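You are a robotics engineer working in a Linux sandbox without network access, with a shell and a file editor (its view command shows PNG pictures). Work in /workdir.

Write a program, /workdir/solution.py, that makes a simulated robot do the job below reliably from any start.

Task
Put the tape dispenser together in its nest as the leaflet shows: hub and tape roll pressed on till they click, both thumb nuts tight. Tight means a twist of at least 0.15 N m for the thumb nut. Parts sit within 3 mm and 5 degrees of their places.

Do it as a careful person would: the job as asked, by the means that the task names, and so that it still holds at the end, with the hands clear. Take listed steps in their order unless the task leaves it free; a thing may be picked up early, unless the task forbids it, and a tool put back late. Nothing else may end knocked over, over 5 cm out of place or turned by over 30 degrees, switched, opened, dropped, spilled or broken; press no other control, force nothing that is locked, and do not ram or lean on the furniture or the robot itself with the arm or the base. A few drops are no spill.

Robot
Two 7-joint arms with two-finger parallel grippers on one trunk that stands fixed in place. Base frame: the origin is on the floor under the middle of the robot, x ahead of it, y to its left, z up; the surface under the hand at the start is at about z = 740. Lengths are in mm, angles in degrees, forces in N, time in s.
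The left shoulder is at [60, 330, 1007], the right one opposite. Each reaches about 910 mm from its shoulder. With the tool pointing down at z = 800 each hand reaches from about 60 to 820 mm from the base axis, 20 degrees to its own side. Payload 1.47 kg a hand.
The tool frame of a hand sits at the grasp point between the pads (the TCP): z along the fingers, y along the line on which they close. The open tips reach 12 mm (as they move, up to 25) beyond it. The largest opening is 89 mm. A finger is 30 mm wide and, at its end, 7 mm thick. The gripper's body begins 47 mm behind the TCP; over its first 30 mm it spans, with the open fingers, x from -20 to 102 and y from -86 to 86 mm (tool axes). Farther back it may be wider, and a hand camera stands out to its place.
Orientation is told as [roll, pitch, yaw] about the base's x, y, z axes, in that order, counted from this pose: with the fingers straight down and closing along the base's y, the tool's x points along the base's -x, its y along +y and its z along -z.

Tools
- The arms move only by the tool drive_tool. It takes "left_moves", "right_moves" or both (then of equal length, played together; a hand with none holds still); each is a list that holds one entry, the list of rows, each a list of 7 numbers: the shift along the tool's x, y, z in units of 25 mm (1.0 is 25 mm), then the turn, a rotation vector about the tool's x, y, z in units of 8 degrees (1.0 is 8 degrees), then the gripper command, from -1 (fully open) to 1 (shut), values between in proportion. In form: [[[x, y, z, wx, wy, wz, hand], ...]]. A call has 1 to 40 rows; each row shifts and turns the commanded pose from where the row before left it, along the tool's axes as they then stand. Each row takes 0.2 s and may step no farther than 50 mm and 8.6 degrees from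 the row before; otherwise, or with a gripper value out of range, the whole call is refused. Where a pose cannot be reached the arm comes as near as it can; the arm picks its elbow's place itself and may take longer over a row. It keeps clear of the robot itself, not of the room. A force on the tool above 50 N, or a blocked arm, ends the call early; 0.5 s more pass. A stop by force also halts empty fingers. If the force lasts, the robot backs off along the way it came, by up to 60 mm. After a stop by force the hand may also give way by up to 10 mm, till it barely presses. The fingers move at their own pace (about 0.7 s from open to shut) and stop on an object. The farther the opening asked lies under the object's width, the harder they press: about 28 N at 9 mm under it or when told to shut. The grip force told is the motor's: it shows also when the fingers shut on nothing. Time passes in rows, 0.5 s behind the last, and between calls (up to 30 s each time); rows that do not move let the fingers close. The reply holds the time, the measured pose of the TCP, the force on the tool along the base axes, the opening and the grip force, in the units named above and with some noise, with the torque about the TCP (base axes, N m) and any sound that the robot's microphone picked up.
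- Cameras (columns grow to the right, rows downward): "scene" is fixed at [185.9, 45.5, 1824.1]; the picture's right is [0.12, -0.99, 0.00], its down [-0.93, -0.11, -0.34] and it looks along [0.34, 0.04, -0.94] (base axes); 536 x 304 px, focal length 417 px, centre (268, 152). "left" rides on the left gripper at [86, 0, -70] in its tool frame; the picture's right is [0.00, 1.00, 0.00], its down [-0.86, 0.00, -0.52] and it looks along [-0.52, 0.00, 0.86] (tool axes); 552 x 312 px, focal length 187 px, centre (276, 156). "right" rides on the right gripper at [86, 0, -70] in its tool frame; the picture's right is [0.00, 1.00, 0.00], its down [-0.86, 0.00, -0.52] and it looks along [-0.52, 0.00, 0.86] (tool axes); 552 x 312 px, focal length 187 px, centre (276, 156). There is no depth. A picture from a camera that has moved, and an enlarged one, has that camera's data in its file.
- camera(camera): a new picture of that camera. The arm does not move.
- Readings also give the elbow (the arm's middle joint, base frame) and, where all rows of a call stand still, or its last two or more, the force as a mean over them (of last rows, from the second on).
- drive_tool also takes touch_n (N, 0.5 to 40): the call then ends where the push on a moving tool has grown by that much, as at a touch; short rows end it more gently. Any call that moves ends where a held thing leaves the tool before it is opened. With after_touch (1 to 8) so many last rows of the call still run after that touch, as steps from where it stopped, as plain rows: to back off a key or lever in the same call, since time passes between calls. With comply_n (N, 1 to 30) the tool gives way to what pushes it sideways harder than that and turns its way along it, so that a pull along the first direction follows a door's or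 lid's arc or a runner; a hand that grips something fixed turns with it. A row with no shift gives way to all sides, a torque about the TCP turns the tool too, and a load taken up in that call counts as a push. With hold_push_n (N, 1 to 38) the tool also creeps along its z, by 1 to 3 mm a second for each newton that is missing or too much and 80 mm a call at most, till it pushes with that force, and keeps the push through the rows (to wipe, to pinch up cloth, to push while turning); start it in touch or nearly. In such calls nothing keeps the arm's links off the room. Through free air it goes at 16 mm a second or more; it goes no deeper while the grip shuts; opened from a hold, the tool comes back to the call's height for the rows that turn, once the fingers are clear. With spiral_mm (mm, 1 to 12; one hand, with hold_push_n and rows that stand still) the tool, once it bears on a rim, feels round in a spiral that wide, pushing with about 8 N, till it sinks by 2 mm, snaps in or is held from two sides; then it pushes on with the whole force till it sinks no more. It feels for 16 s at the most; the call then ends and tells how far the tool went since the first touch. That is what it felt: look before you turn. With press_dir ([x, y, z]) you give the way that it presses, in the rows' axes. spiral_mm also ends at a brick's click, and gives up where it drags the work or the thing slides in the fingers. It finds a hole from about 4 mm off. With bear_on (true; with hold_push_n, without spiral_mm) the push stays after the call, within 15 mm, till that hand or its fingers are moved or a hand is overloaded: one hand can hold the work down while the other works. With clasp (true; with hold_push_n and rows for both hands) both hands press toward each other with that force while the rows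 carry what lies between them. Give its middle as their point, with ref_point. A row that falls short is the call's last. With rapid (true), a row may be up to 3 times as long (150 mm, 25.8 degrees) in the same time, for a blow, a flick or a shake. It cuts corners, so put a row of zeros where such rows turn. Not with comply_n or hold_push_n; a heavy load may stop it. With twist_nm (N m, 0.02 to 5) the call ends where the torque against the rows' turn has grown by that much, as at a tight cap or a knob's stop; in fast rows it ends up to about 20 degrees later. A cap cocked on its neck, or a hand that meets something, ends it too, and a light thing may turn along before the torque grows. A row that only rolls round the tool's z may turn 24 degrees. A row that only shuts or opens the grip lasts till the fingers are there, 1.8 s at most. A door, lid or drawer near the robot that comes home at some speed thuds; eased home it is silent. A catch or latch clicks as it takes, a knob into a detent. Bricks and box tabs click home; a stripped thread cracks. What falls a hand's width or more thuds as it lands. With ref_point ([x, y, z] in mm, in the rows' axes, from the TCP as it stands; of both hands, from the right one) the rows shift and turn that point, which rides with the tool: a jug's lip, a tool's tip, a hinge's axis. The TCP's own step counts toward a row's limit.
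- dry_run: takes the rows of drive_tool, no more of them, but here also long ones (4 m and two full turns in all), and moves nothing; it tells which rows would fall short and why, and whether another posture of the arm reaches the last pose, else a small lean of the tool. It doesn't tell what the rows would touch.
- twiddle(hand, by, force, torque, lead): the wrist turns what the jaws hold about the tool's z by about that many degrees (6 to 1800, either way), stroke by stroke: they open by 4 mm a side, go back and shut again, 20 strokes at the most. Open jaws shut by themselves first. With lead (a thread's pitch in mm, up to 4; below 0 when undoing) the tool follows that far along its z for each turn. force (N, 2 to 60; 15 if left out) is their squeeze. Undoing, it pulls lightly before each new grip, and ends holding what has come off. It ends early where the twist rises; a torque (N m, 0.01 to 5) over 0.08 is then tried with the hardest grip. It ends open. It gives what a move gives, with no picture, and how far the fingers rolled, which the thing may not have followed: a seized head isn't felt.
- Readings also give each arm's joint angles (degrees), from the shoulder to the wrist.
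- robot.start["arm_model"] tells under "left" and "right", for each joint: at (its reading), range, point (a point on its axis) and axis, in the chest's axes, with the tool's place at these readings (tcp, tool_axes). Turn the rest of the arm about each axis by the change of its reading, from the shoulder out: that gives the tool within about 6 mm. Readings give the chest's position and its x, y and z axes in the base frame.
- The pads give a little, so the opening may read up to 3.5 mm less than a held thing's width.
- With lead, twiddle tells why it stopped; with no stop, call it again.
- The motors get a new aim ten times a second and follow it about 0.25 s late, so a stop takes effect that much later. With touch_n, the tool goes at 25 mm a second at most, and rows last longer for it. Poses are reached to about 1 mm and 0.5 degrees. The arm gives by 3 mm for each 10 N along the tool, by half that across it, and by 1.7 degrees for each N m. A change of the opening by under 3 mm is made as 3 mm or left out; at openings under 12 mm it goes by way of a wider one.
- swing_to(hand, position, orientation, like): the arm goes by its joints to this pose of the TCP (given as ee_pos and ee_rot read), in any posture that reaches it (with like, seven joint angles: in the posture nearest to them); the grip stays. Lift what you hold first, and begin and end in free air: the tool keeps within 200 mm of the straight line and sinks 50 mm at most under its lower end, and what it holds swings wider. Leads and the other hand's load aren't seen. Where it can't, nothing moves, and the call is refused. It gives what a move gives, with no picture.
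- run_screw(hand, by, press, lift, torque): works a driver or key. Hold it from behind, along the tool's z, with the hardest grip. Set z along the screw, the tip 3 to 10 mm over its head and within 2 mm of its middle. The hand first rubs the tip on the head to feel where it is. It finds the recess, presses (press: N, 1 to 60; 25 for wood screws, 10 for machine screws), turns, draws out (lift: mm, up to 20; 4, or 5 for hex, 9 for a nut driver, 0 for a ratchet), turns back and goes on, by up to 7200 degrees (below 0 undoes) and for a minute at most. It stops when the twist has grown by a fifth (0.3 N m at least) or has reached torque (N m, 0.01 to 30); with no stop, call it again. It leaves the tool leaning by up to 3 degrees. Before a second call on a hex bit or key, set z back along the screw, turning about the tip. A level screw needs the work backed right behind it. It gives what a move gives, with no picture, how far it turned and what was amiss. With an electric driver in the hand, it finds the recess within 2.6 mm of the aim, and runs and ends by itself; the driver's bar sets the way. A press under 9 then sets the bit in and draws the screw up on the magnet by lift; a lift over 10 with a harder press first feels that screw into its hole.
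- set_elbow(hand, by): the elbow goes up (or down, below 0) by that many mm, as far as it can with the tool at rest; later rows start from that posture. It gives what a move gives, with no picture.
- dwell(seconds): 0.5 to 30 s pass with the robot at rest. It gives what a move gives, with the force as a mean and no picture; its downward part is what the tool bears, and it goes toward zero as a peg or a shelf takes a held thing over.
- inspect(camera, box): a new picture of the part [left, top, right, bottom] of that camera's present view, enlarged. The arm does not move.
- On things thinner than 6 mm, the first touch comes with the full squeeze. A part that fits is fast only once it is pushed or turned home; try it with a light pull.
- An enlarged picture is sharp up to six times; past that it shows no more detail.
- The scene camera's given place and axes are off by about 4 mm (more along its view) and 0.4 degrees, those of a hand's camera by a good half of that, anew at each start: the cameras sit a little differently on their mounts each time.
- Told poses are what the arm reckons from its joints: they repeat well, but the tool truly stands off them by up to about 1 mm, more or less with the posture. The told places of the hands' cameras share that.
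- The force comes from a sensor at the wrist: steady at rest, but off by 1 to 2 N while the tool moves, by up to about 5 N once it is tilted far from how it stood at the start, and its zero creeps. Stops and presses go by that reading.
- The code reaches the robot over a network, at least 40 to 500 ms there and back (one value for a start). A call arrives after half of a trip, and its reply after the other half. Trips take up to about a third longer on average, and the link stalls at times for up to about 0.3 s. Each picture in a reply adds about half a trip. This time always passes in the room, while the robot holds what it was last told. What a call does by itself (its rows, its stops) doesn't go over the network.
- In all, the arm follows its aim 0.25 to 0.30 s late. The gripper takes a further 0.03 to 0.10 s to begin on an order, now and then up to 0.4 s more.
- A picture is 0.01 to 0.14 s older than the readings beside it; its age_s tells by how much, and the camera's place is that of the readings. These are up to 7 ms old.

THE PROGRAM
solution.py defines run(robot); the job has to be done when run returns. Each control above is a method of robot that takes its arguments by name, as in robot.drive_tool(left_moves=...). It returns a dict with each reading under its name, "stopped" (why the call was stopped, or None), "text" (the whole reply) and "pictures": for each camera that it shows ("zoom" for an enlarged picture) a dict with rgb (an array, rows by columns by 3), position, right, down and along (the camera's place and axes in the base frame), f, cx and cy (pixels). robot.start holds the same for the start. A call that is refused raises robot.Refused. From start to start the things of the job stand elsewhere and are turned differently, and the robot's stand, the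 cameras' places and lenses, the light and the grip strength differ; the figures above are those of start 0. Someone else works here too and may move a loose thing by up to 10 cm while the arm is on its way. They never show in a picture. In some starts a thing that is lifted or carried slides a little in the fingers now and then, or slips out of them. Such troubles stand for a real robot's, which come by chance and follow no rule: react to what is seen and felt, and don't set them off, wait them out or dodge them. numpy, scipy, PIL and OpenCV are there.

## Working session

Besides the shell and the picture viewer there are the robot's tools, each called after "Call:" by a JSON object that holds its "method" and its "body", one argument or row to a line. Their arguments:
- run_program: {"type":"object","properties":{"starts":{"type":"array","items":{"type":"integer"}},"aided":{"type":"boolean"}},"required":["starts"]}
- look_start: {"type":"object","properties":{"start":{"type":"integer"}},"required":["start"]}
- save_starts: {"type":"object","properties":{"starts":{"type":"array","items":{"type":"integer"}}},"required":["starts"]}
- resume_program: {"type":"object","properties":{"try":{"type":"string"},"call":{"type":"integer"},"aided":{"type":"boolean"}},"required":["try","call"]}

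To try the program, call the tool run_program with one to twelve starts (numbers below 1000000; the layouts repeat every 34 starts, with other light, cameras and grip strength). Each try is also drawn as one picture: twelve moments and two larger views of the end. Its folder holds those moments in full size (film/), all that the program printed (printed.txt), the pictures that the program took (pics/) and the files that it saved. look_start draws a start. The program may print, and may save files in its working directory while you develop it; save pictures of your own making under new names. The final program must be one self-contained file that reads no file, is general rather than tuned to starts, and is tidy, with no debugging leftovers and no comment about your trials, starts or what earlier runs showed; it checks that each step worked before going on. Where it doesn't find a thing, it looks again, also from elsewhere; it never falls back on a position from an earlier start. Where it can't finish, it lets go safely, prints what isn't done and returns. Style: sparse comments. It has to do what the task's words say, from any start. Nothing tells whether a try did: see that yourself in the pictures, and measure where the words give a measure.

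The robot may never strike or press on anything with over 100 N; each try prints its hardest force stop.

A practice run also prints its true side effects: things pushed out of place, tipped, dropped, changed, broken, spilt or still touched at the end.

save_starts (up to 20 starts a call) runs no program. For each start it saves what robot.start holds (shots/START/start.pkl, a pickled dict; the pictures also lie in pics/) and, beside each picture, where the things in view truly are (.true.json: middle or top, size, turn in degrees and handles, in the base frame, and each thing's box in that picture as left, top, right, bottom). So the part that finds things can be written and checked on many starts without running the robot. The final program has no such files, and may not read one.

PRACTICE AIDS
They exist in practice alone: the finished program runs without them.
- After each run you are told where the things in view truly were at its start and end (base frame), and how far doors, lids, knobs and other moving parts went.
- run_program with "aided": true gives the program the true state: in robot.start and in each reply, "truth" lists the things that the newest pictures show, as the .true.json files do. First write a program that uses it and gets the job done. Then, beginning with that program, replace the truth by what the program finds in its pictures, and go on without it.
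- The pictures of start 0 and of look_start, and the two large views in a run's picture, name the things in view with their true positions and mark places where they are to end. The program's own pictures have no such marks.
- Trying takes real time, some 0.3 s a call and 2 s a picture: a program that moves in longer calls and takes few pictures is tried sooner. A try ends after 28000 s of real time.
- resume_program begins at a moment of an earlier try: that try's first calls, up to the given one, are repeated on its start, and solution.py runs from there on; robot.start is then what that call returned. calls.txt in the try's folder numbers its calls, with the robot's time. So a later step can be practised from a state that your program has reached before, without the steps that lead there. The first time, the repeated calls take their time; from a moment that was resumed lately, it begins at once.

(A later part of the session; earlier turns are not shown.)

```bash
cd /workdir; cat src/e_job.py
```

```text
# ---------------------------------------------------------------- the job

Grip = namedtuple("Grip", "point along width play")
Plan = namedtuple("Plan", "cost arm grip hold opening start goal")


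def cover_grip(angle, radius=53.8, z=41, width=4.7):
    return Grip((*arc(radius, angle, angle, 1, COVER_AXIS)[0], z), angle + 90, width, 5)


# Where the fingertips take each part, the heading of the held faces, their distance and the room to let go.
GRIPS = {FRAME: [Grip((-75.2, 22.5, 33), 51, 5.9, 8)],
         HUB: [Grip((0, 0, 18), 0, 19.5, 8)],
         TAPE: [Grip((0, side * 42, 30), 0, 15, 8) for side in (1, -1)],
         SLEEVE: [Grip((0, 0, 30), 0, 13, 5)],
         ROLLER: [Grip((0, 0, 28), 0, 28, 6)],
         COVER: [cover_grip(angle) for angle in (80, 95, 65, 105, 50)],
         PLATE: [Grip((*RIB_MIDDLE, 5), RIB_HEADING, 12, 8), Grip((*RIB_MIDDLE, 5), RIB_HEADING + 90, 30, 6)],
         NUT: [Grip((0, 0, 2.5), 0, 23, 4)]}
# The grip on a toppled part, and how far past its point a corner of the fingers reaches.
RIGHTING = {SLEEVE: (Grip((0, 0, 28), 0, 13, 5), 4.8), ROLLER: (Grip((0, 0, 28), 0, 28, 6), 12),
            COVER: (cover_grip(30, 54.4, 32, 3.2), 10), NUT: (Grip((0, 0, 2.5), 0, 23, 4), 9.8)}
# Each part with its seat in the frame, in the leaflet's order.
STEPS = [(FRAME, (0, 0, 0)), (HUB, (0, 0, 5.7)), (TAPE, (0, 0, 7.7)), (SLEEVE, (*PIN, 5.7)), (ROLLER, (*STUD_A, 5.7)),
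         (COVER, (*np.negative(COVER_AXIS), 5.7)), (PLATE, (*PLATE_AT, 57)),
         (NUT, (*STUD_A, 60.5)), (NUT, (*STUD_B, 60.5))]
# How far over its seat a part meets its post, and how far over it the fingers let it go.
ENTRY = {FRAME: 5, HUB: 35.5, TAPE: 36, SLEEVE: 49.5, ROLLER: 67.5, COVER: 67.5, PLATE: 16, NUT: 12.5}
RELEASE = {FRAME: 0, HUB: 2, TAPE: 7, SLEEVE: 0, ROLLER: 0, COVER: 10, PLATE: 2, NUT: 7}
CLEAR_Z = TABLE_Z + 12 + STUD_TOP + 15
THREAD = 6  # turns of 1 mm that a thumb nut runs down
TIGHT = 0.18
GOOD_MATCH = 0.5


def plain_holds(grips, both_ways=True):
    """Ways to hold a part from above, as (cost, grip, tool pose in the grips' frame), the cheapest first."""
    found, yaws = [], (0, 180) if both_ways else (0,)
    for (rank, grip), yaw, tilt in product(enumerate(grips), yaws, (0, 10, -10, 20, -20, 28, 36, 44, 52)):
        low = 15 * np.sin(np.radians(tilt))
        T = pointing_down(grip.point, grip.along + yaw, tilt) @ pose((low, 0, -tip_reach(grip.width)))
        found.append((abs(tilt) + 2 * rank * both_ways, grip, raised(T, abs(low) - low ** 2 / 15)))
    return sorted(found, key=lambda hold: hold[0])


def shifting_holds(kind, rest):
    """Holds that move a toppled part as it lies: by its two ends or, if it is round, by its sides."""
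    lying = raised(kind.lying(rest, np.zeros(3), 0), -TABLE_Z)
    found = plain_holds([Grip((0, 0, 1.7), 0, GRIPS[kind][0].width, 6), Grip((0, 0, 1.7), 90, kind.height, 6)])
    if kind is COVER:
        wall, found = apply(lying, [cover_grip(angle).point for angle in (66, 110, 42, 130)]), []
        for slant in (0, 10, -10, 16, -16):  # a hand that leans sideways reaches farther, but one finger bites less
            finger = pose((0, np.sign(slant) * kind.height / 2, tip_reach(kind.height)))
            grips = [Grip((x, 0, 3 + abs(slant) / 5 if slant else max(z - 10, 3)), 0, kind.height, 6)
                     for x, _, z in wall if z > 1.2 * abs(slant)]
            found += [(cost + 6 * abs(slant), grip, T @ finger @ pose(R=turn((slant, 0, 0))) @ inv(finger))
                      for cost, grip, T in plain_holds(grips)]
    return [(cost, grip, inv(lying) @ T) for cost, grip, T in sorted(found, key=lambda hold: hold[0])]


def righting_holds(kind):
    """Slanted holds, with which a hand can have the part both lying and standing."""
    (grip, bite), found = RIGHTING[kind], []
    for yaw, tilt in product((0, 180) if kind.turns else (0,), (-44, -35, -27, 46, 55, 63, 70)):
        ahead = np.sign(tilt) * (bite - 15 * np.cos(np.radians(tilt)))
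        tip = flat_pose(*grip.point, grip.along + yaw) @ pointing_down((ahead, 0, 0), 0, tilt)
        found.append((0, grip, tip @ pose((0, 0, -tip_reach(grip.width)))))
    return found


def upending_holds():
    """Slanted holds that take an upside-down nut with one corner of the fingers, to stand it on its edge."""
    grip = GRIPS[NUT][0]
    return [(0, grip, NUT.flip @ pointing_down((-1, 0, 1.7), 0, tilt) @ pose((15, 0, -tip_reach(grip.width))))
            for tilt in (63, 55)]


def holds(kind, start, goal):
    if upside_down(goal):
        return [(cost, grip, kind.flip @ T) for cost, grip, T in plain_holds(GRIPS[kind], False)]
    if kind is NUT and upside_down(start):
        return upending_holds()
    if toppled(start) and kind in RIGHTING:
        return shifting_holds(kind, kind.rest_at(start)) if toppled(goal) else righting_holds(kind)
    return plain_holds(GRIPS[kind], bool(kind.turns))


def spins(kind, T):
    """The poses in which the part lies just as at T."""
    ends = [T] + [T @ kind.flip] * int(toppled(T) and kind in (SLEEVE, ROLLER))
    return [E @ flat_pose(0, 0, 0, yaw) for E in ends for yaw in range(0, 1 if kind.turns else 360, 15)]


class Thing:
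    def __init__(self, kind, seat=None):
        self.kind, self.seat, self.pose = kind, seat, None
        self.fitted, self.done, self.turned = False, False, 0

    @property
    def middle(self):
        return apply(self.pose, self.kind.middle)

    @property
    def corners(self):
        return apply(self.pose, self.kind.body.corners)


class Job:
    def __init__(self, robot):
        self.setbacks = (Trouble, robot.Refused, ValueError, cv2.error)
        self.arms = [Arm(robot, "left"), Arm(robot, "right")]
        self.parts = [Thing(kind, pose(seat)) for kind, seat in STEPS]
        self.frame, self.cover, self.plate = (thing for thing in self.parts if thing.kind in (FRAME, COVER, PLATE))
        self.nest = Thing(NEST)
        self.things = [self.nest, Thing(REST), *self.parts]
        self.leaflet = np.zeros((0, 3))

    def seat(self, thing):
        in_frame = self.frame.fitted and thing is not self.frame
        return (self.frame.pose if in_frame else self.nest.pose @ FRAME_IN_NEST) @ thing.seat

    def covers(self, *without):
        return [(t.pose, t.kind.body) for t in self.parts if t.fitted and t not in without]

    # ------------------------------------------------------------ getting about

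    def nearest(self, p, bias=40):
        """The arm nearest to p, with a bias for the one at work."""
        return min(self.arms, key=lambda arm: np.linalg.norm(arm.shoulder - p) + bias * same(arm.aim, arm.home))

    @staticmethod
    def aloft(T, gap=OPEN, load=None):
        """T, raised till the hand and the points it carries pass over everything."""
        low = min(lowest(T, gap), np.inf if load is None else apply(T, load)[:, 2].min())
        return raised(T, max(CLEAR_Z - low, 0))

    def travel(self, arm, T):
        """Goes to T over everything on the table, turning the hand well in front of the leaflet."""
        for other in self.arms:
            if other is not arm and T is not arm.home and not np.allclose(other.aim, other.home, atol=5):
                self.travel(other, other.home)
        load = apply(arm.held, arm.load.kind.body.corners) if arm.load else None
        ends = [self.aloft(E, arm.gap, load) for E in (arm.aim, T)]
        limit = self.leaflet[:, 0].min(initial=850) - 90
        inner = []
        if angle_between(T, arm.aim) > 30:
            inner = [pose((min(limit - E[0, 3], 0), 0, 0)) @ E for E in ends]
            erect = [self.aloft(straightened(E), arm.gap, load) for E in inner]
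            inner = [S if tilt_of(E) > 22 and arm.reaches(S) else E for E, S in zip(inner, erect)]
        route = [arm.aim, ends[0], *inner, ends[1], T]
        arm.move(*[B for A, B in zip(route, route[1:-1]) if not (same(A, B) or same(B, T))], T)
        if not arm.load and abs(arm.joints[2]) > 25:
            arm.swing(T)

    # ------------------------------------------------------------ looking

    def scan(self, arm, x, y, height=390):
        """A view down on the table round (x, y), from a place that neither folds nor stretches the arm."""
        for stand in range(int(np.clip(x, 490, 770)), 480, -10):
            T = pointing_down((stand, y, TABLE_Z + height), 0, 15 + heading((height, x - stand)))
            T = T @ pose(-arm.eye[:3, 3])
            if T[0, 3] < 600 or arm.reaches(T):
                break
        self.travel(arm, T)
        return arm.look(apply(T @ arm.eye, [(0, -72, 100), (0, 8, 100)]))

    def spot(self, views):
        """Updates the loose things that show in the views."""
        loose = [thing for thing in self.things if not thing.fitted]
        found = [(quality, kind, T, view.camera[:3, 3]) for kind in KINDS if any(t.kind is kind for t in loose)
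                 for view in views for quality, T in detect(view, kind) if quality > GOOD_MATCH]
        known = [thing for thing in self.things if thing.fitted]
        for quality, kind, T, eye in sorted(found, key=lambda f: -f[0]):
            points = apply(T, kind.patch.corners[::4])
            if any(t.kind.body.hit(apply(inv(t.pose), eye), apply(inv(t.pose), points), 1.3).mean() > 0.6
                   for t in known if t.kind.colour != "wood" or kind.colour == "wood"):
                continue
            middle = apply(T, kind.middle)
            twice = distance_to([t.middle for t in known if t.kind is kind], middle) < kind.radius
            if twice or behind(self.leaflet, eye, middle) or abs(middle[1]) > 640:
                continue
            moves = [(25 if t.pose is None else np.linalg.norm(t.middle - middle), k)
                     for k, t in enumerate(loose) if t.kind is kind]
            if moves and (min(moves)[0] <= 25 or (quality > 0.7 and min(moves)[0] < 130)):
                known.append(loose.pop(min(moves)[1]))
                known[-1].pose = T
                note("spot", kind.name, quality, T)

    def survey(self):
        """Finds the nest, the leaflet and the parts, and how each camera sits."""
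        views = [self.scan(arm, x, y * arm.sign) for arm in self.arms
                 for x, y in ((410, 300), (590, 300), (750, 300), (720 if arm.sign > 0 else 450, 0))]
        self.leaflet = find_leaflet(views)
        for x, y in ((600, 0), (530, -100), (670, -100), (670, 120), (530, 120)):
            views.append(self.scan(self.arms[y <= 0], x, y))
            quality, nest = max((f for view in views for f in detect(view, NEST)), key=lambda f: f[0], default=(0, 0))
            if quality > GOOD_MATCH:
                break
        else:
            raise Trouble("the nest was not found")
        self.nest.pose, self.nest.fitted = nest, True
        for arm in self.arms[::-1]:
            away, close = self.nest.middle - arm.shoulder, []
            x, y, _ = self.nest.middle - unit(away * (1, 1, 0)) * max(np.hypot(*away[:2]) - 650, 0)
            for roll, height in ((90, 250), (90, 150), (0, 150), (-90, 150), (-90, 250)):
                self.travel(arm, pointing_down((x, y, TABLE_Z + height), heading(away) + roll))
                close.append(arm.look(self.nest.corners))
            self.nest.pose = calibrate(arm.mount, self.nest.pose, close)
            note("calibrated", arm.side, arm.mount, self.nest.pose, np.mean([agreement(NEST.marks, self.nest.pose, view) for view in close]))
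            if np.mean([agreement(NEST.marks, self.nest.pose, view) for view in close]) < GOOD_MATCH:
                arm.mount[:] = 0
                raise Trouble(f"the {arm.side} camera does not make out the nest")
        self.spot(views)
        note("survey", self.leaflet.min(0, initial=9999), self.leaflet.max(0, initial=0), views=views, items=[(t.pose, t.kind) for t in self.things if t.pose is not None])

    def views_of(self, p, radius, covers=()):
        """Up to three views, from places well apart, down on what lies round the point p."""
        arm, options, eyes, views = self.nearest(p), [], [], []
        for x, y, roll, tilt in product(range(-200, 121, 40), range(-120, 121, 40), (0, 60, -60), (15, 30, 45)):
            eye = np.array([p[0] + x, p[1] + y, TABLE_Z + 250])
            T = pointing_down(eye, heading(eye - arm.shoulder) + roll, tilt) @ pose(-arm.eye[:3, 3])
            u, v, w = apply(inv(T @ arm.eye), p)
            if abs(u) < w and -0.55 * w < v < 0.1 * w:
                options.append((np.hypot(x, y) + abs(roll) + 2 * tilt, eye, T))
        for _, eye, T in sorted(options, key=lambda option: option[0]):
            if len(eyes) < 3 and distance_to(eyes, eye) > 75 and self.rate(arm, T, OPEN, self.leaflet, 10):
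                self.travel(arm, T)
                eyes.append(eye)
                views.append(arm.look(p + grid((radius, radius), (radius, radius))[:, :3], covers))
        return views

    def examine(self, kind, T):
        """Looks closely whether a part lies at about T. Gives the quality and its pose."""
        views = self.views_of(apply(T, kind.middle), kind.radius + 5)
        if len(views) < 2:
            return 0, T
        quality, T = fit_freely(kind, T, views)
        note("examine", kind.name, quality, T, views=views, items=[(T, kind)])
        return quality, T

    def search(self, thing, near):
        """Looks for a part from one place after another, starting nearest to where it was."""
        kind, seat, thing.pose = thing.kind, self.seat(thing), None
        others = [(t.pose, t.kind.body) for t in self.parts if t.pose is not None and t.kind.colour == kind.colour]
        others += [(self.nest.pose, Shape((12, 17, *RIM)))] * (kind.colour == "grey")
        places = [(x, y) for x in (380, 510, 640, 770, 890) for y in range(-450, 451, 100)]
        views, tried, best = [], [], (0, None)
        guesses = [(1, raised(seat, 6))] if distance_to(near, seat[:3, 3]) < 60 else []
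        for x, y in sorted(places, key=lambda p: np.hypot(*(p - near[:2]))):
            views.append(self.scan(self.arms[int(y + 110 * np.sign(near[1]) < 0)], x, y, 350))
            self.spot(views[-1:])
            note("search", kind.name, x, y, views=views[-1:], items=[(t.pose, t.kind) for t in self.things if t.pose is not None])
            guesses += detect_fallen(views, kind, others, self.leaflet)
            guesses += [] if thing.pose is None else [(0.9, thing.pose)]
            thing.pose, enough = None, max(0.75 - 0.01 * len(views), 0.55)
            for quality, T in sorted(guesses, key=lambda guess: -guess[0]):
                fresh = distance_to(tried, apply(T, kind.middle)) > 4
                if fresh and best[0] < enough and quality > max(0.7 - 0.05 * len(views), 0.35):
                    tried.append(apply(T, kind.middle))
                    best = max(best, self.examine(kind, T), key=lambda found: found[0])
            quality, T = best
            if quality >= enough:
                off, slack = (inv(seat) @ T)[:3, 3], 20 if kind in (HUB, TAPE, NUT) else 2
                thing.fitted = np.hypot(*off[:2]) < 2 and off[2] < slack and lean(T) < 2 and not kind.turns
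< truncated lines 267-493 >
...art, which takes it to its seat or to a free spot on the way there. Where no hand
        gets at it, a neighbour is moved instead. Tells whether the part was moved."""
        goal = raised(self.seat(thing), RELEASE[thing.kind])
        plan = not (aside or toppled(thing.pose)) and self.plan(thing, thing.pose, [goal])
        relay = (not plan or plan.cost > 33 or lean(thing.pose) > 20) and self.relay(thing, goal)
        plan = relay or plan
        if not plan:
            near = [t for t in self.parts if t is not thing and not t.fitted and t.pose is not None
                    and distance_to(t.corners, thing.middle) < 80]
            if aside or not near:
                raise Trouble(f"no hand can take the {thing.kind.name}")
            self.persist(lambda t: self.bring(t, True), min(near, key=lambda t: distance_to(t.corners, thing.middle)))
            return False
        note("plan", thing.kind.name, "relay" if relay else "", plan.cost, plan.arm.side, plan.grip.along, tilt_of(plan.hold), plan.opening, plan.goal)
        if not self.sight(thing, plan):
            return False
        self.pick(thing, plan)
        if relay:
            self.set_down(plan.arm, plan.goal)
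            if np.allclose(plan.goal[2, :3], ON_END[2]):
                self.search(thing, thing.middle)
        else:
            self.insert(thing, plan)
            self.rise(thing)
        return True

    # ------------------------------------------------------------ driving home

    def stances(self, thing, tip, gap, step=15):
        """For each arm and heading, the cost and the pose of an upright hand with its fingertips at `tip`."""
        points = self.obstacles(thing, tip)
        for arm in self.arms:
            ahead = heading(tip - arm.shoulder)
            poses = [pointing_down(tip + tip_reach(gap) * UP, ahead + roll) for roll in range(-135, 136, step)]
            yield arm, [(self.rate(arm, T, gap, points, 2, 40), T) for T in poses]

    def press_home(self, thing):
        kind = thing.kind
        gap = 0 if kind is HUB else OPEN
        top = apply(thing.pose, UP * kind.height)
        options = [(cost + np.linalg.norm(T - arm.aim) / 100, arm, T)
                   for arm, rated in self.stances(thing, top, gap) for cost, T in rated if cost]
        if not options:
            raise Lost(f"no hand can press the {kind.name}")
        _, arm, T = min(options, key=lambda option: option[0])

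        def clicked():
            return any(sound in a.heard for a in self.arms for sound in ("snap", "click"))

        self.travel(arm, self.aloft(T))
        arm.jaws(gap)
        arm.settle(raised(T, 24))
        if arm.feel(-32 * UP, 4, 3):
            raise Trouble(f"the {kind.name} is not where it was put")
        note("top", arm.tool[2, 3] - T[2, 3])
        arm.press(clicked)
        note("pressed", clicked(), arm.tool[2, 3] - T[2, 3])
        self.let_go(arm)
        if not clicked():
            raise Trouble(f"the {kind.name} has not clicked")

    def seated(self):
        """Measures where the assembled dispenser is. Tells whether it sits in the nest."""
        views = self.views_of(self.nest.middle, 135)
        nest, _ = fit(NEST.marks, self.nest.pose, views, (1, 1, 1, 0, 0, 0.2))
        T, _ = fit(ASSEMBLED_MARKS[1:], raised(self.seat(self.frame), 2), views, (9, 9, 3, 0, 0, 0), 3,
                   tries=grid((60, 1.5), (60, 1.5)))
        T = max((T @ flat_pose(0, 0, 0, yaw) for yaw in range(-100, 100)),
                key=lambda F: sum(agreement(ASSEMBLED_MARKS[:1], F, view) for view in views))
        T, match = fit(ASSEMBLED_MARKS, T, views, (2, 2, 2, 1, 1, 2))
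        off = np.abs(apply(inv(nest @ FRAME_IN_NEST) @ T, FRAME.body.corners) - FRAME.body.corners).max()
        note("seated", inv(self.nest.pose) @ nest, inv(nest @ FRAME_IN_NEST) @ T, off, match, views=views, shapes=[(T, s.source) for s, _ in ASSEMBLED_MARKS])
        if match.mean() < GOOD_MATCH - 0.1:
            raise Trouble("the dispenser was not found")
        for thing in self.parts:
            if thing.fitted:
                thing.pose = (self.seat(self.frame) if off < 2.8 else T) @ thing.seat
        return off < 2.8

    def reseat(self, plate):
        """Tells whether the dispenser sits in the nest. If it rides on the rim, it is set back by the plate's rib."""
        if self.seated():
            return True
        plan = self.plan(plate, plate.pose, [self.seat(self.frame) @ plate.seat])
        if not plan:
            raise Trouble("no hand can put the dispenser back into its nest")
        arm = plan.arm
        note("plan", "dispenser", plan.cost, plan.arm.side, plan.grip.along, tilt_of(plan.hold), plan.opening, plan.goal)
        self.travel(arm, self.aloft(plan.start @ plan.hold))
        self.pick(plate, plan)
        arm.load, home = None, plan.goal @ inv(arm.held)
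        arm.settle(raised(home, 7))
        arm.feel(-9 * UP, 8, 2.5)
        note("down", inv(home) @ arm.tool, arm.force)
        if arm.tool[2, 3] > home[2, 3] + 2:
            arm.spiral()
            note("spiral", inv(home) @ arm.tool, arm.force)
        self.let_go(arm, plan.grip.play)
        return False

    def tighten(self, nut):
        """Runs the nut down in strokes that keep the fingers clear of the plate's rib, till it is tight."""
        if nut.turned:
            self.persist(self.reseat, self.plate)
            self.rise(nut)
        grip = GRIPS[NUT][0]
        gap = grip.width + grip.play
        arcs = [(arm, [T for _, T in run]) for arm, rated in self.stances(nut, apply(nut.pose, 4 * UP), gap, 3)
                for free, run in groupby(rated, lambda r: bool(r[0])) if free]
        arm, arc_poses = max(arcs, key=lambda a: min(len(a[1]), 49) - abs(a[0].roll(a[1][len(a[1]) // 2])) / 100
                             - np.linalg.norm(a[1][0] - a[0].aim) / 200)
        middle, stroke = arc_poses[len(arc_poses) // 2], min(3 * (len(arc_poses) - 1), 144)
        self.travel(arm, self.aloft(middle))
        first = middle @ flat_pose(0, 0, 0, -stroke / 2)

        def thread_left():
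            return max(THREAD - nut.turned / 360, 0)

        def twist(angle, step, torque, push=0):
            """One stroke. Tells whether it met that torque."""
            nonlocal first
            unloaded = arm.force
            if push:
                arm.bear(push)
                note("bear", arm.tool[:3, 3] - first[:3, 3], arm.force - unloaded)
            arm.jaws(0)
            free = arm.play([arm.aim @ flat_pose(0, 0, a / 360, a) for a in steps(0, angle, step)], twist_nm=torque)
            angle = turn_vector(first[:3, :3].T @ arm.tool[:3, :3])[2]
            nut.turned += angle
            note("stroke", nut.turned, angle, free, arm.force - unloaded, arm.gap, arm.heard)
            if abs(arm.gap - grip.width) > 3 or not (free or "torque" in arm.stopped):
                raise Trouble("the thumb nut has jumped")
            if free and not push:
                first = pose(0.1 * np.clip(arm.force - unloaded, -3, 3) * (1, 1, 0)) @ first
            arm.jaws(gap)
            arm.play([raised(first, thread_left()) @ flat_pose(0, 0, 0, a) for a in steps(angle, 0, 22)])
            arm.aim = raised(arm.aim, 0.5 * (arm.tool - arm.aim)[2, 3])
            return not free

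        arm.asked_gap = gap + 2
        arm.settle(raised(first, 20))
        if not arm.feel((thread_left() - 20) * UP):
            raise Trouble("the fingers met something at the thumb nut")
        limit, stiff = max(nut.turned + 180, (THREAD + 0.5) * 360), False
        while nut.turned < limit and not stiff:
            stiff = twist(stroke, 23 if thread_left() > 1 else 6, 0.12) and twist(30, 2, TIGHT)
        if stiff and nut is self.parts[-1]:
            # This nut draws the plate askew and jams on it, unless a fingertip holds the plate level.
            first = min((pointing_down(first[:3, 3], heading(nut.pose[:, 0]) + yaw) for yaw in (82, -98)),
                        key=lambda T: abs(arm.roll(T)))
            arm.move(first)
            stalls = []
            while len(stalls) < 20 and stalls[-3:] != [True] * 3:
                stalls.append(twist(24, 2, 0.3, 9))
        for _ in range(2 * stiff):
            twist(40, 2, 0.5)
        tight = stiff and twist(30, 2, TIGHT)
        self.let_go(arm)
        if not (tight and self.seated() and (self.rise(nut) < 2 or thread_left() < 0.5)):
            raise Trouble("the thumb nut does not get tight")

    def cover_angle(self, cover, arm):
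        """How far the cover, which swings freely on its stud, stands out from its place."""
        above = apply(self.seat(cover), (0, 0, 150))
        self.travel(arm, pointing_down(above, heading(above - arm.shoulder)) @ pose((-50, 0, 0)))
        self.sight_seat(cover, arm)
        seat = self.seat(cover)
        view = arm.look(apply(seat, COVER.body.corners), self.covers(self.frame, cover))
        T, _ = fit([(face(50, COVER_WALL), PLAIN)], seat, [view], (0.3, 0.3, 0.3, 0, 0, 4), 1,
                   seat @ pose((*COVER_EYE, 0)), grid(0, 0, 0, 0, 0, (8, 0.4)))
        note("cover", inv(seat) @ T, _, views=[view], shapes=[(T, face(50, COVER_WALL).source)])
        return heading((inv(seat) @ T)[:, 0])

    def nudge(self, cover, arm, angle, goal, gap=50):
        """Swings the cover from one angle to another with one pad: inward by its back, outward by its free end."""
        at, middle, yaw = (45, (56 - gap / 2, 0), 90) if angle > 0 else (22.5, (64.9 - 0.9 * angle, gap / 2), 0)
        eye = pose((*COVER_EYE, 0))
        hand = inv(eye) @ flat_pose(*COVER_AXIS, 44 + tip_reach(gap), at) @ pointing_down((*middle, 0), yaw)
        touch, end = (self.seat(cover) @ eye @ flat_pose(0, 0, 0, a) @ hand for a in (angle, goal))
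        run_up, spin = touch[:3, :3] @ (2.5, 4, 0), flat_pose(0, 0, 0, 180 * (abs(arm.roll(end)) > 90))
        arm.asked_gap = gap
        self.travel(arm, self.aloft(pose(run_up) @ touch @ spin, gap))
        arm.settle(pose(run_up + 11 * UP) @ touch @ spin)
        arm.feel(-11 * UP, 6)
        note("nudge down", inv(touch @ spin) @ arm.tool, arm.force)
        if arm.tool[2, 3] < touch[2, 3] + 3.5:
            arm.play(arm.line(arm.aim, touch @ spin, 2) + arm.line(touch @ spin, end @ spin, 1), touch_n=10)
            note("nudge", inv(end @ spin) @ arm.tool, arm.force)
            arm.withdraw(run_up)
        self.let_go(arm)

    def align_cover(self, cover):
        arm, goals = self.nearest(apply(cover.pose, cover_grip(45).point), 0), [0, 0]
        angle = self.cover_angle(cover, arm)
        for _ in range(4):
            if abs(angle) < 1.2:
                return
            inward = int(angle > 0)
            self.nudge(cover, arm, angle, goals[inward])
            angle = self.cover_angle(cover, arm)
            goals[inward] -= np.clip(angle, -1, 1)
        raise Trouble("the palm cover stands askew")

    # ------------------------------------------------------------ the whole

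    def recover(self):
        """Frees the hands after a setback; a part that is still held goes back to where it lay."""
        for arm in self.arms:
            if not (arm.load and arm.gap < 1):
                arm.balked.append(arm.tool)
            if arm.load and arm.gap > 1:
                arm.withdraw(10 * UP)
                self.set_down(arm, arm.load.pose)
            elif arm.load:
                arm.load.pose = arm.tool @ arm.held
            self.let_go(arm)

    def persist(self, step, thing):
        """Repeats a step on a part till it is through, finding the part anew after each setback."""
        near, setback, history = self.nest.middle, None, []
        for _ in range(16):
            try:
                if setback:
                    self.recover()
                if thing.pose is not None:
                    near = thing.middle
                if not thing.fitted and (setback or thing.pose is None):
                    setback = None
                    self.search(thing, near)
                    near = thing.middle
                if step(thing):
                    return
            except self.setbacks as trouble:
                note("TROUBLE", trouble, "" if isinstance(trouble, Trouble) else _tb.format_exc())
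                setback = trouble
                history.append(str(trouble))
                if history.count(history[-1]) > 3:
                    break
        raise Lost(setback or f"the {thing.kind.name} could not be taken")

    def clear_away(self, thing):
        """Takes a part out of the room that the dispenser needs."""
        room = Shape((0, 90, grown(FRAME_OUTLINE, 16)))
        points = apply(inv(self.seat(self.frame)) @ thing.pose, thing.kind.body.points)
        thing.fitted = False
        if not room.hit(1e4 * UP, points, 1).any():
            return True
        self.bring(thing, aside=True)
        return False

    def install(self, thing):
        if not thing.fitted:
            self.bring(thing)
        if thing.fitted:
            finish = {HUB: self.press_home, TAPE: self.press_home, COVER: self.align_cover, NUT: self.tighten}
            if thing.kind in finish:
                finish[thing.kind](thing)
            for arm in self.arms:
                arm.heard = ""
            thing.done = True
        return thing.done

    def begin(self):
        for arm in self.arms:
            y = arm.sign * np.clip(arm.sign * arm.tool[1, 3], 300, 450)
            arm.move(pose((400, y, TABLE_Z + 320), arm.tool[:3, :3]))
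        for arm in self.arms:
            arm.swing(arm.home)
        self.survey()

    def do(self):
        try:
            self.begin()
        except self.setbacks:
            note("TROUBLE", _tb.format_exc())
            self.begin()
        for thing in self.parts[1:]:
            if thing.pose is not None or thing.kind is not NUT:  # a nut can lie hidden under the plate
                self.persist(self.clear_away, thing)
        for thing in self.parts:
            self.persist(self.install, thing)
        self.cover.done = False  # tightening can shake it out of place
        self.persist(self.install, self.cover)

    def park(self):
        """Puts down what is still held and takes the hands away."""
        for arm in sorted(self.arms, key=lambda a: not a.load):
            try:
                if arm.load:
                    self.recover()
                self.let_go(arm)
                self.travel(arm, arm.home)
            except self.setbacks as trouble:
                print(f"The {arm.side} arm is not parked: {trouble}.")


def run(robot):
    job = Job(robot)
    try:
        job.do()
    except (Lost, *job.setbacks) as trouble:
        note("Lost:", trouble)
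        print(f"Stopped: {trouble}.")
    job.park()
    left = [thing.kind.name for thing in job.parts if not thing.done]
    print(f"Not done: {', '.join(left)}." if left else "The dispenser is assembled.")
```

```bash
cd /workdir; sed -n 265,495p src/e_job.py
```

```text
                off, slack = (inv(seat) @ T)[:3, 3], 20 if kind in (HUB, TAPE, NUT) else 2
                thing.fitted = np.hypot(*off[:2]) < 2 and off[2] < slack and lean(T) < 2 and not kind.turns
                thing.pose = seat if thing.fitted else T
                return
        raise Trouble(f"the {kind.name} was not found")

    def sight(self, thing, plan):
        """Measures a part from over its grasp. Tells whether the plan still holds."""
        arm, kind = plan.arm, thing.kind
        over = self.aloft(plan.start @ plan.hold)
        aside = pose(-60 * unit(over[:3, 0] * (1, 1, 0))) @ over
        if not self.rate(arm, aside, OPEN, self.leaflet, 10):
            aside = pose(-50 * unit((over[:3, 3] - arm.shoulder) * (1, 1, 0))) @ over
        views = []
        for T in (aside, over):
            self.travel(arm, T)
            views.append(arm.look(thing.corners))
        wide = arm.look()
        tilt = 8 if kind is PLATE or 1 < lean(plan.start) % 90 < 89 else 0
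        spread = (6, 6, 4 if tilt else 1.5, tilt, tilt, 5 if kind.turns or toppled(plan.start) else 0)
        T, match = fit(kind.marks_at(plan.start), plan.start, views, spread, 4, pose(thing.middle),
                       grid((8, 0.8), (8, 0.8), (3, 1.5)))
        note("sight", kind.name, T, inv(plan.start) @ T, match, views=views + [wide], items=[(T, kind)])
        self.spot([wide])
        T = raised(T, max(kind.sunk(T), 0))
        if kind is NUT and not toppled(T) and agreement(NUT_COLLAR, T, views[1]) > 0.2:
            T = T @ kind.flip
        thing.pose = T if match.min() > GOOD_MATCH - 0.1 * toppled(T) else None
        points = self.obstacles(thing, T[:3, 3])
        return thing.pose is T and self.rate(arm, T @ plan.hold, plan.opening, points, 0.5, CLEAR_Z - T[2, 3])

    def in_hand(self, arm):
        """Measures how the held part lies in the fingers, where it is likelier to slide than to swivel."""
        kind, expected = arm.load.kind, arm.tool @ arm.held
        if arm.gap < 1:
            raise Trouble(f"the {kind.name} slipped out")
        view, needed = arm.look(apply(expected, kind.body.corners)), GOOD_MATCH - 0.1
        for swivel, tries in ((0.4, grid(0, (1.5, 0.75), (12, 0.6))), (1.5, grid((3, 1), (1, 1), (18, 1), 0, (20, 2)))):
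            T, (match,) = fit(kind.marks_at(expected), expected, [view], (0.6, 1, 2, 0.5, swivel, 1), 2,
                              arm.tool @ pose((0, 0, 17)), tries)
            if match > needed:
                note("in hand", pose((0, 0, -17)) @ inv(arm.tool) @ T @ inv(expected) @ arm.tool @ pose((0, 0, 17)), match, arm.gap, views=[view], items=[(T, kind)], held=arm.held, tool=arm.tool)
                arm.held, needed = inv(arm.tool) @ T, match + 0.06

    def sight_seat(self, thing, arm):
        """Measures, from where the hand is now, the nest and the frame in it."""
        covers = self.covers(self.frame) + ([(arm.tool @ arm.held, thing.kind.body)] if arm.load else [])
        view = arm.look(self.nest.corners, covers + self.covers())
        nest, (match,) = fit(NEST.marks, self.nest.pose, [view], (1, 1, 0, 0, 0, 0.2))
        note("nest", inv(self.nest.pose) @ nest, match)
        if match > GOOD_MATCH:
            self.nest.pose = nest
        if not self.frame.fitted:
            return
        view.covers[1:], T = covers, self.nest.pose @ FRAME_IN_NEST
        self.frame.pose, _ = fit(NESTED_FRAME_MARKS, T, [view], (0.5, 0.5, 0, 0, 0, 0.3), 1, T @ pose(FRAME.middle),
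                                 grid((1, 0.5), (1, 0.5)))
        note("frame", inv(T) @ self.frame.pose, _, views=[view], items=[(self.frame.pose, FRAME)])

    # ------------------------------------------------------------ planning

    def obstacles(self, without, near):
        points = np.vstack([self.leaflet] + [apply(t.pose, t.kind.body.points) for t in self.things
                                             if t is not without and t.pose is not None])
        distance = np.linalg.norm(points[:, :2] - near[:2], axis=1)
        return points[distance < 130 + 1.3 * (points[:, 2] - TABLE_Z)]

    @staticmethod
    def rate(arm, T, gap, points, least=0.5, lift=0):
        """The cost of having the hand at T and `lift` over it, or None where it can't be."""
        if tilt_of(T) > 72 or not (arm.reaches(T) and arm.reaches(raised(T, lift))):
            return None
        room = clearance(T, gap, points[points[:, 2] > lowest(T, gap) - 10])
        balks = sum(angle_between(T, B) < 20 and distance_to(B[:3, 3], T[:3, 3]) < 70 for B in arm.balked)
        cost = (arm.roll(T) / 100) ** 2 + max(tilt_of(T) - 40, 0) / 5 + 12 / min(room + 1, 10) + 10 * balks
        return cost if room > least else None

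    def plan(self, thing, start, goals):
        """The cheapest way to take the part from `start` to one of the goals, or None."""
        kind, best = thing.kind, None
        here = self.obstacles(thing, start[:3, 3])
        there = [self.obstacles(thing, goal[:3, 3]) for goal in goals]

        def ways(arm, hold, place, gap, points):
            return [(cost, gap, T) for T in spins(kind, place)
                    if (cost := self.rate(arm, T @ hold, gap, points, 0.5, CLEAR_Z - T[2, 3]))]

        for (cost, grip, hold), arm in product(holds(kind, start, goals[0]), self.arms):
            if best and best.cost < cost + 2.4:
                break
            picks = [(c + extra, gap, T) for extra, spare in ((0, 18), (3, 7))
                     for c, gap, T in ways(arm, hold, start, grip.width + spare, here)]
            puts = picks and [way for goal, points in zip(goals, there)
                              for way in ways(arm, hold, goal, grip.width + grip.play, points)]
            if puts:
                pick, put = (min(options, key=lambda way: way[0]) for options in (picks, puts))
                if not best or cost + pick[0] + put[0] < best.cost:
                    best = Plan(cost + pick[0] + put[0], arm, grip, hold, pick[1], pick[2], put[2])
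        return best

    def relay(self, thing, goal):
        """A plan that puts the part on a free spot from which it gets on: standing if that can be, else lying.
        An arched cover is tipped over its end, from where it rolls onto its back."""
        kind = thing.kind
        taken = np.vstack([apply(t.pose, t.kind.body.points) for t in self.things if t.pose is not None])
        places = [np.array([x, y, TABLE_Z]) for x in range(380, 740, 40) for y in range(-360, 361, 40)]
        places = [place for place in places if distance_to(taken, place) > max(kind.radius + 10, 40)]
        centre = (450, 0.5 * thing.middle[1] * toppled(thing.pose))
        places = sorted(places, key=lambda p: distance_to(p, centre) - min(distance_to(taken, p), 120))[:10]
        lifts = (0, 3, 6, 12) if kind is NUT and toppled(thing.pose) else (0,)
        rests = kind.rests[:1 + toppled(thing.pose)] + [ON_HEAD] * int(kind is NUT and upside_down(thing.pose))
        if kind.rest_at(thing.pose) is ARCHED:
            rests = [ON_END, ARCHED]

        def lays(k, place):
            yaws = range(0, 360, 90) if k else range(0, kind.turns or 1, 45)
            return [kind.lying(rests[k], place, yaw) for yaw in yaws]

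        for (k, rest), place in product(enumerate(rests), places):
            puts, onward = lays(k, place), [raised(T, min(lifts[-1], 6)) for T in lays(k - 1, place)] if k else [goal]
            for lift, T in product(lifts, puts):
                first = self.plan(thing, thing.pose, [raised(T, lift)])
                if first and rest is ON_END:
                    if distance_to(taken, place + 50 * T[:3, 1]) > 60:
                        return first
                elif first and (second := self.plan(thing, T, onward)) and (second.cost < 25 or rest is ARCHED):
                    return first
        return None

    # ------------------------------------------------------------ handling

    def pick(self, thing, plan):
        arm, kind = plan.arm, thing.kind
        grasp = thing.pose @ plan.hold
        way = thing.pose[:3, 2] * (kind.height - plan.grip.point[2] + 8)
        if toppled(thing.pose):
            way = 35 * unit(UP - grasp[2, 1] * grasp[:3, 1])
        arm.asked_gap = plan.opening
        arm.settle(pose(way) @ grasp)
        if not arm.feel(-way):
            short = np.linalg.norm(arm.tool[:3, 3] - grasp[:3, 3])
            if short > 3:
                raise Trouble(f"the fingers met something at the {kind.name}")
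            arm.move(raised(arm.aim, 0.7))
        arm.jaws(0)
        if abs(arm.gap - plan.grip.width) > 2.5:
            arm.jaws(plan.opening)
            raise Trouble(f"the fingers missed the {kind.name}")
        x, _, z = (inv(arm.tool) @ grasp)[:3, 3]
        arm.load, arm.held, arm.heard = thing, pose((x, 0, z)) @ inv(plan.hold), ""
        note("closed", arm.gap, inv(arm.tool) @ grasp)
        arm.move(pose(12 * unit(way)) @ arm.aim, stride=8)

    def carry(self, arm, goal):
        """Takes the held part over a goal and looks how it lies in the fingers."""
        self.travel(arm, self.aloft(goal @ inv(arm.held), arm.gap, apply(arm.held, arm.load.kind.body.corners)))
        self.in_hand(arm)

    @staticmethod
    def let_go(arm, play=5):
        if arm.asked_gap == 0 and arm.gap > 1:
            arm.jaws(arm.gap + play)
        arm.load = None
        if lowest(arm.tool, arm.gap) < CLEAR_Z - 2:
            arm.withdraw(UP * (CLEAR_Z - lowest(arm.tool, arm.gap)))
        if arm.asked_gap < OPEN or arm.gap < OPEN - 5:
            arm.jaws(OPEN)

    def set_down(self, arm, goal):
        thing = arm.load
        self.carry(arm, goal)
        if arm.play(arm.line(arm.aim, raised(goal, 6) @ inv(arm.held)), touch_n=6):
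            arm.feel(-10 * UP, 3, 1.5)
        self.let_go(arm, 10)
        thing.pose = raised(goal, thing.kind.sunk(goal))

    def insert(self, thing, plan):
        arm, kind = plan.arm, thing.kind
        spin = pose(R=(inv(self.seat(thing)) @ plan.goal)[:3, :3])

        def tool_at(height):
            return raised(self.seat(thing) @ spin, height) @ inv(arm.held)

        def height():
            return (arm.tool @ arm.held)[2, 3] - self.seat(thing)[2, 3]

        self.carry(arm, plan.goal)
        end = RELEASE[kind] - (0 if kind is TAPE else 2)
        for attempt in range(4):
            arm.lower(tool_at(ENTRY[kind] + 15))
            self.sight_seat(thing, arm)
            self.in_hand(arm)
            arm.settle(tool_at(ENTRY[kind] + 2.5))
            for force in (4, 8):
                arm.feel(UP * (end - height()), force, 2.5)
                note("down", inv(self.seat(thing) @ spin) @ arm.tool @ arm.held, arm.force)
                if not RELEASE[kind] + 3 < height() < ENTRY[kind] - 3:
                    break
            if height() > RELEASE[kind] + 3 and (attempt or height() < ENTRY[kind] - 0.5):
                arm.spiral()
                note("spiral", inv(self.seat(thing) @ spin) @ arm.tool @ arm.held, arm.force)
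            if height() < RELEASE[kind] + 3 or (kind in (HUB, TAPE) and height() < 20):
                return self.let_go(arm, plan.grip.play)
            arm.withdraw(UP * (ENTRY[kind] + 8 - height()))
        raise Trouble(f"the {kind.name} does not go on")

    def rise(self, thing):
        """Looks how far over its seat a part lies. A part that isn't there counts as loose again."""
        kind, seat = thing.kind, self.seat(thing)
        marks = NESTED_FRAME_MARKS if kind is FRAME else kind.marks
        pivot = seat @ pose((*COVER_EYE, 0)) if kind is COVER else seat
        above = apply(seat, kind.middle + 120 * UP)
        for elsewhere in (False, True):
            arm = self.nearest(above, 0 if elsewhere else 1000)
            if elsewhere:
                self.travel(arm, pointing_down(above, heading(above - arm.shoulder)) @ pose((60, 0, 0)))
            view = arm.look(apply(seat, kind.body.corners), self.covers(self.frame, thing))
            T, (match,) = fit(marks, seat, [view], (0.5, 0.5, 4, 0.2, 0.2, 3 if kind.turns else 0), 3, pivot,
                              grid((1, 1), (1, 1), (20, 1), 0, 0, (6, 1.5) if kind is COVER else 0))
            note("confirm", inv(seat) @ T, match, views=[view], items=[(T, kind)])
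            if match > GOOD_MATCH - 0.15:
                thing.fitted = True
                thing.pose = flat_pose(*T[:2, 3], seat[2, 3], heading(T[:, 0])) if kind is FRAME else seat
                return T[2, 3] - seat[2, 3]
        thing.fitted, thing.turned = False, 0
        raise Trouble(f"the {kind.name} is not at its seat")

    def bring(self, thing, aside=False):
        """One pick of the part, which takes it to its seat or to a free spot on the way there. Where no hand
        gets at it, a neighbour is moved instead. Tells whether the part was moved."""
        goal = raised(self.seat(thing), RELEASE[thing.kind])
```

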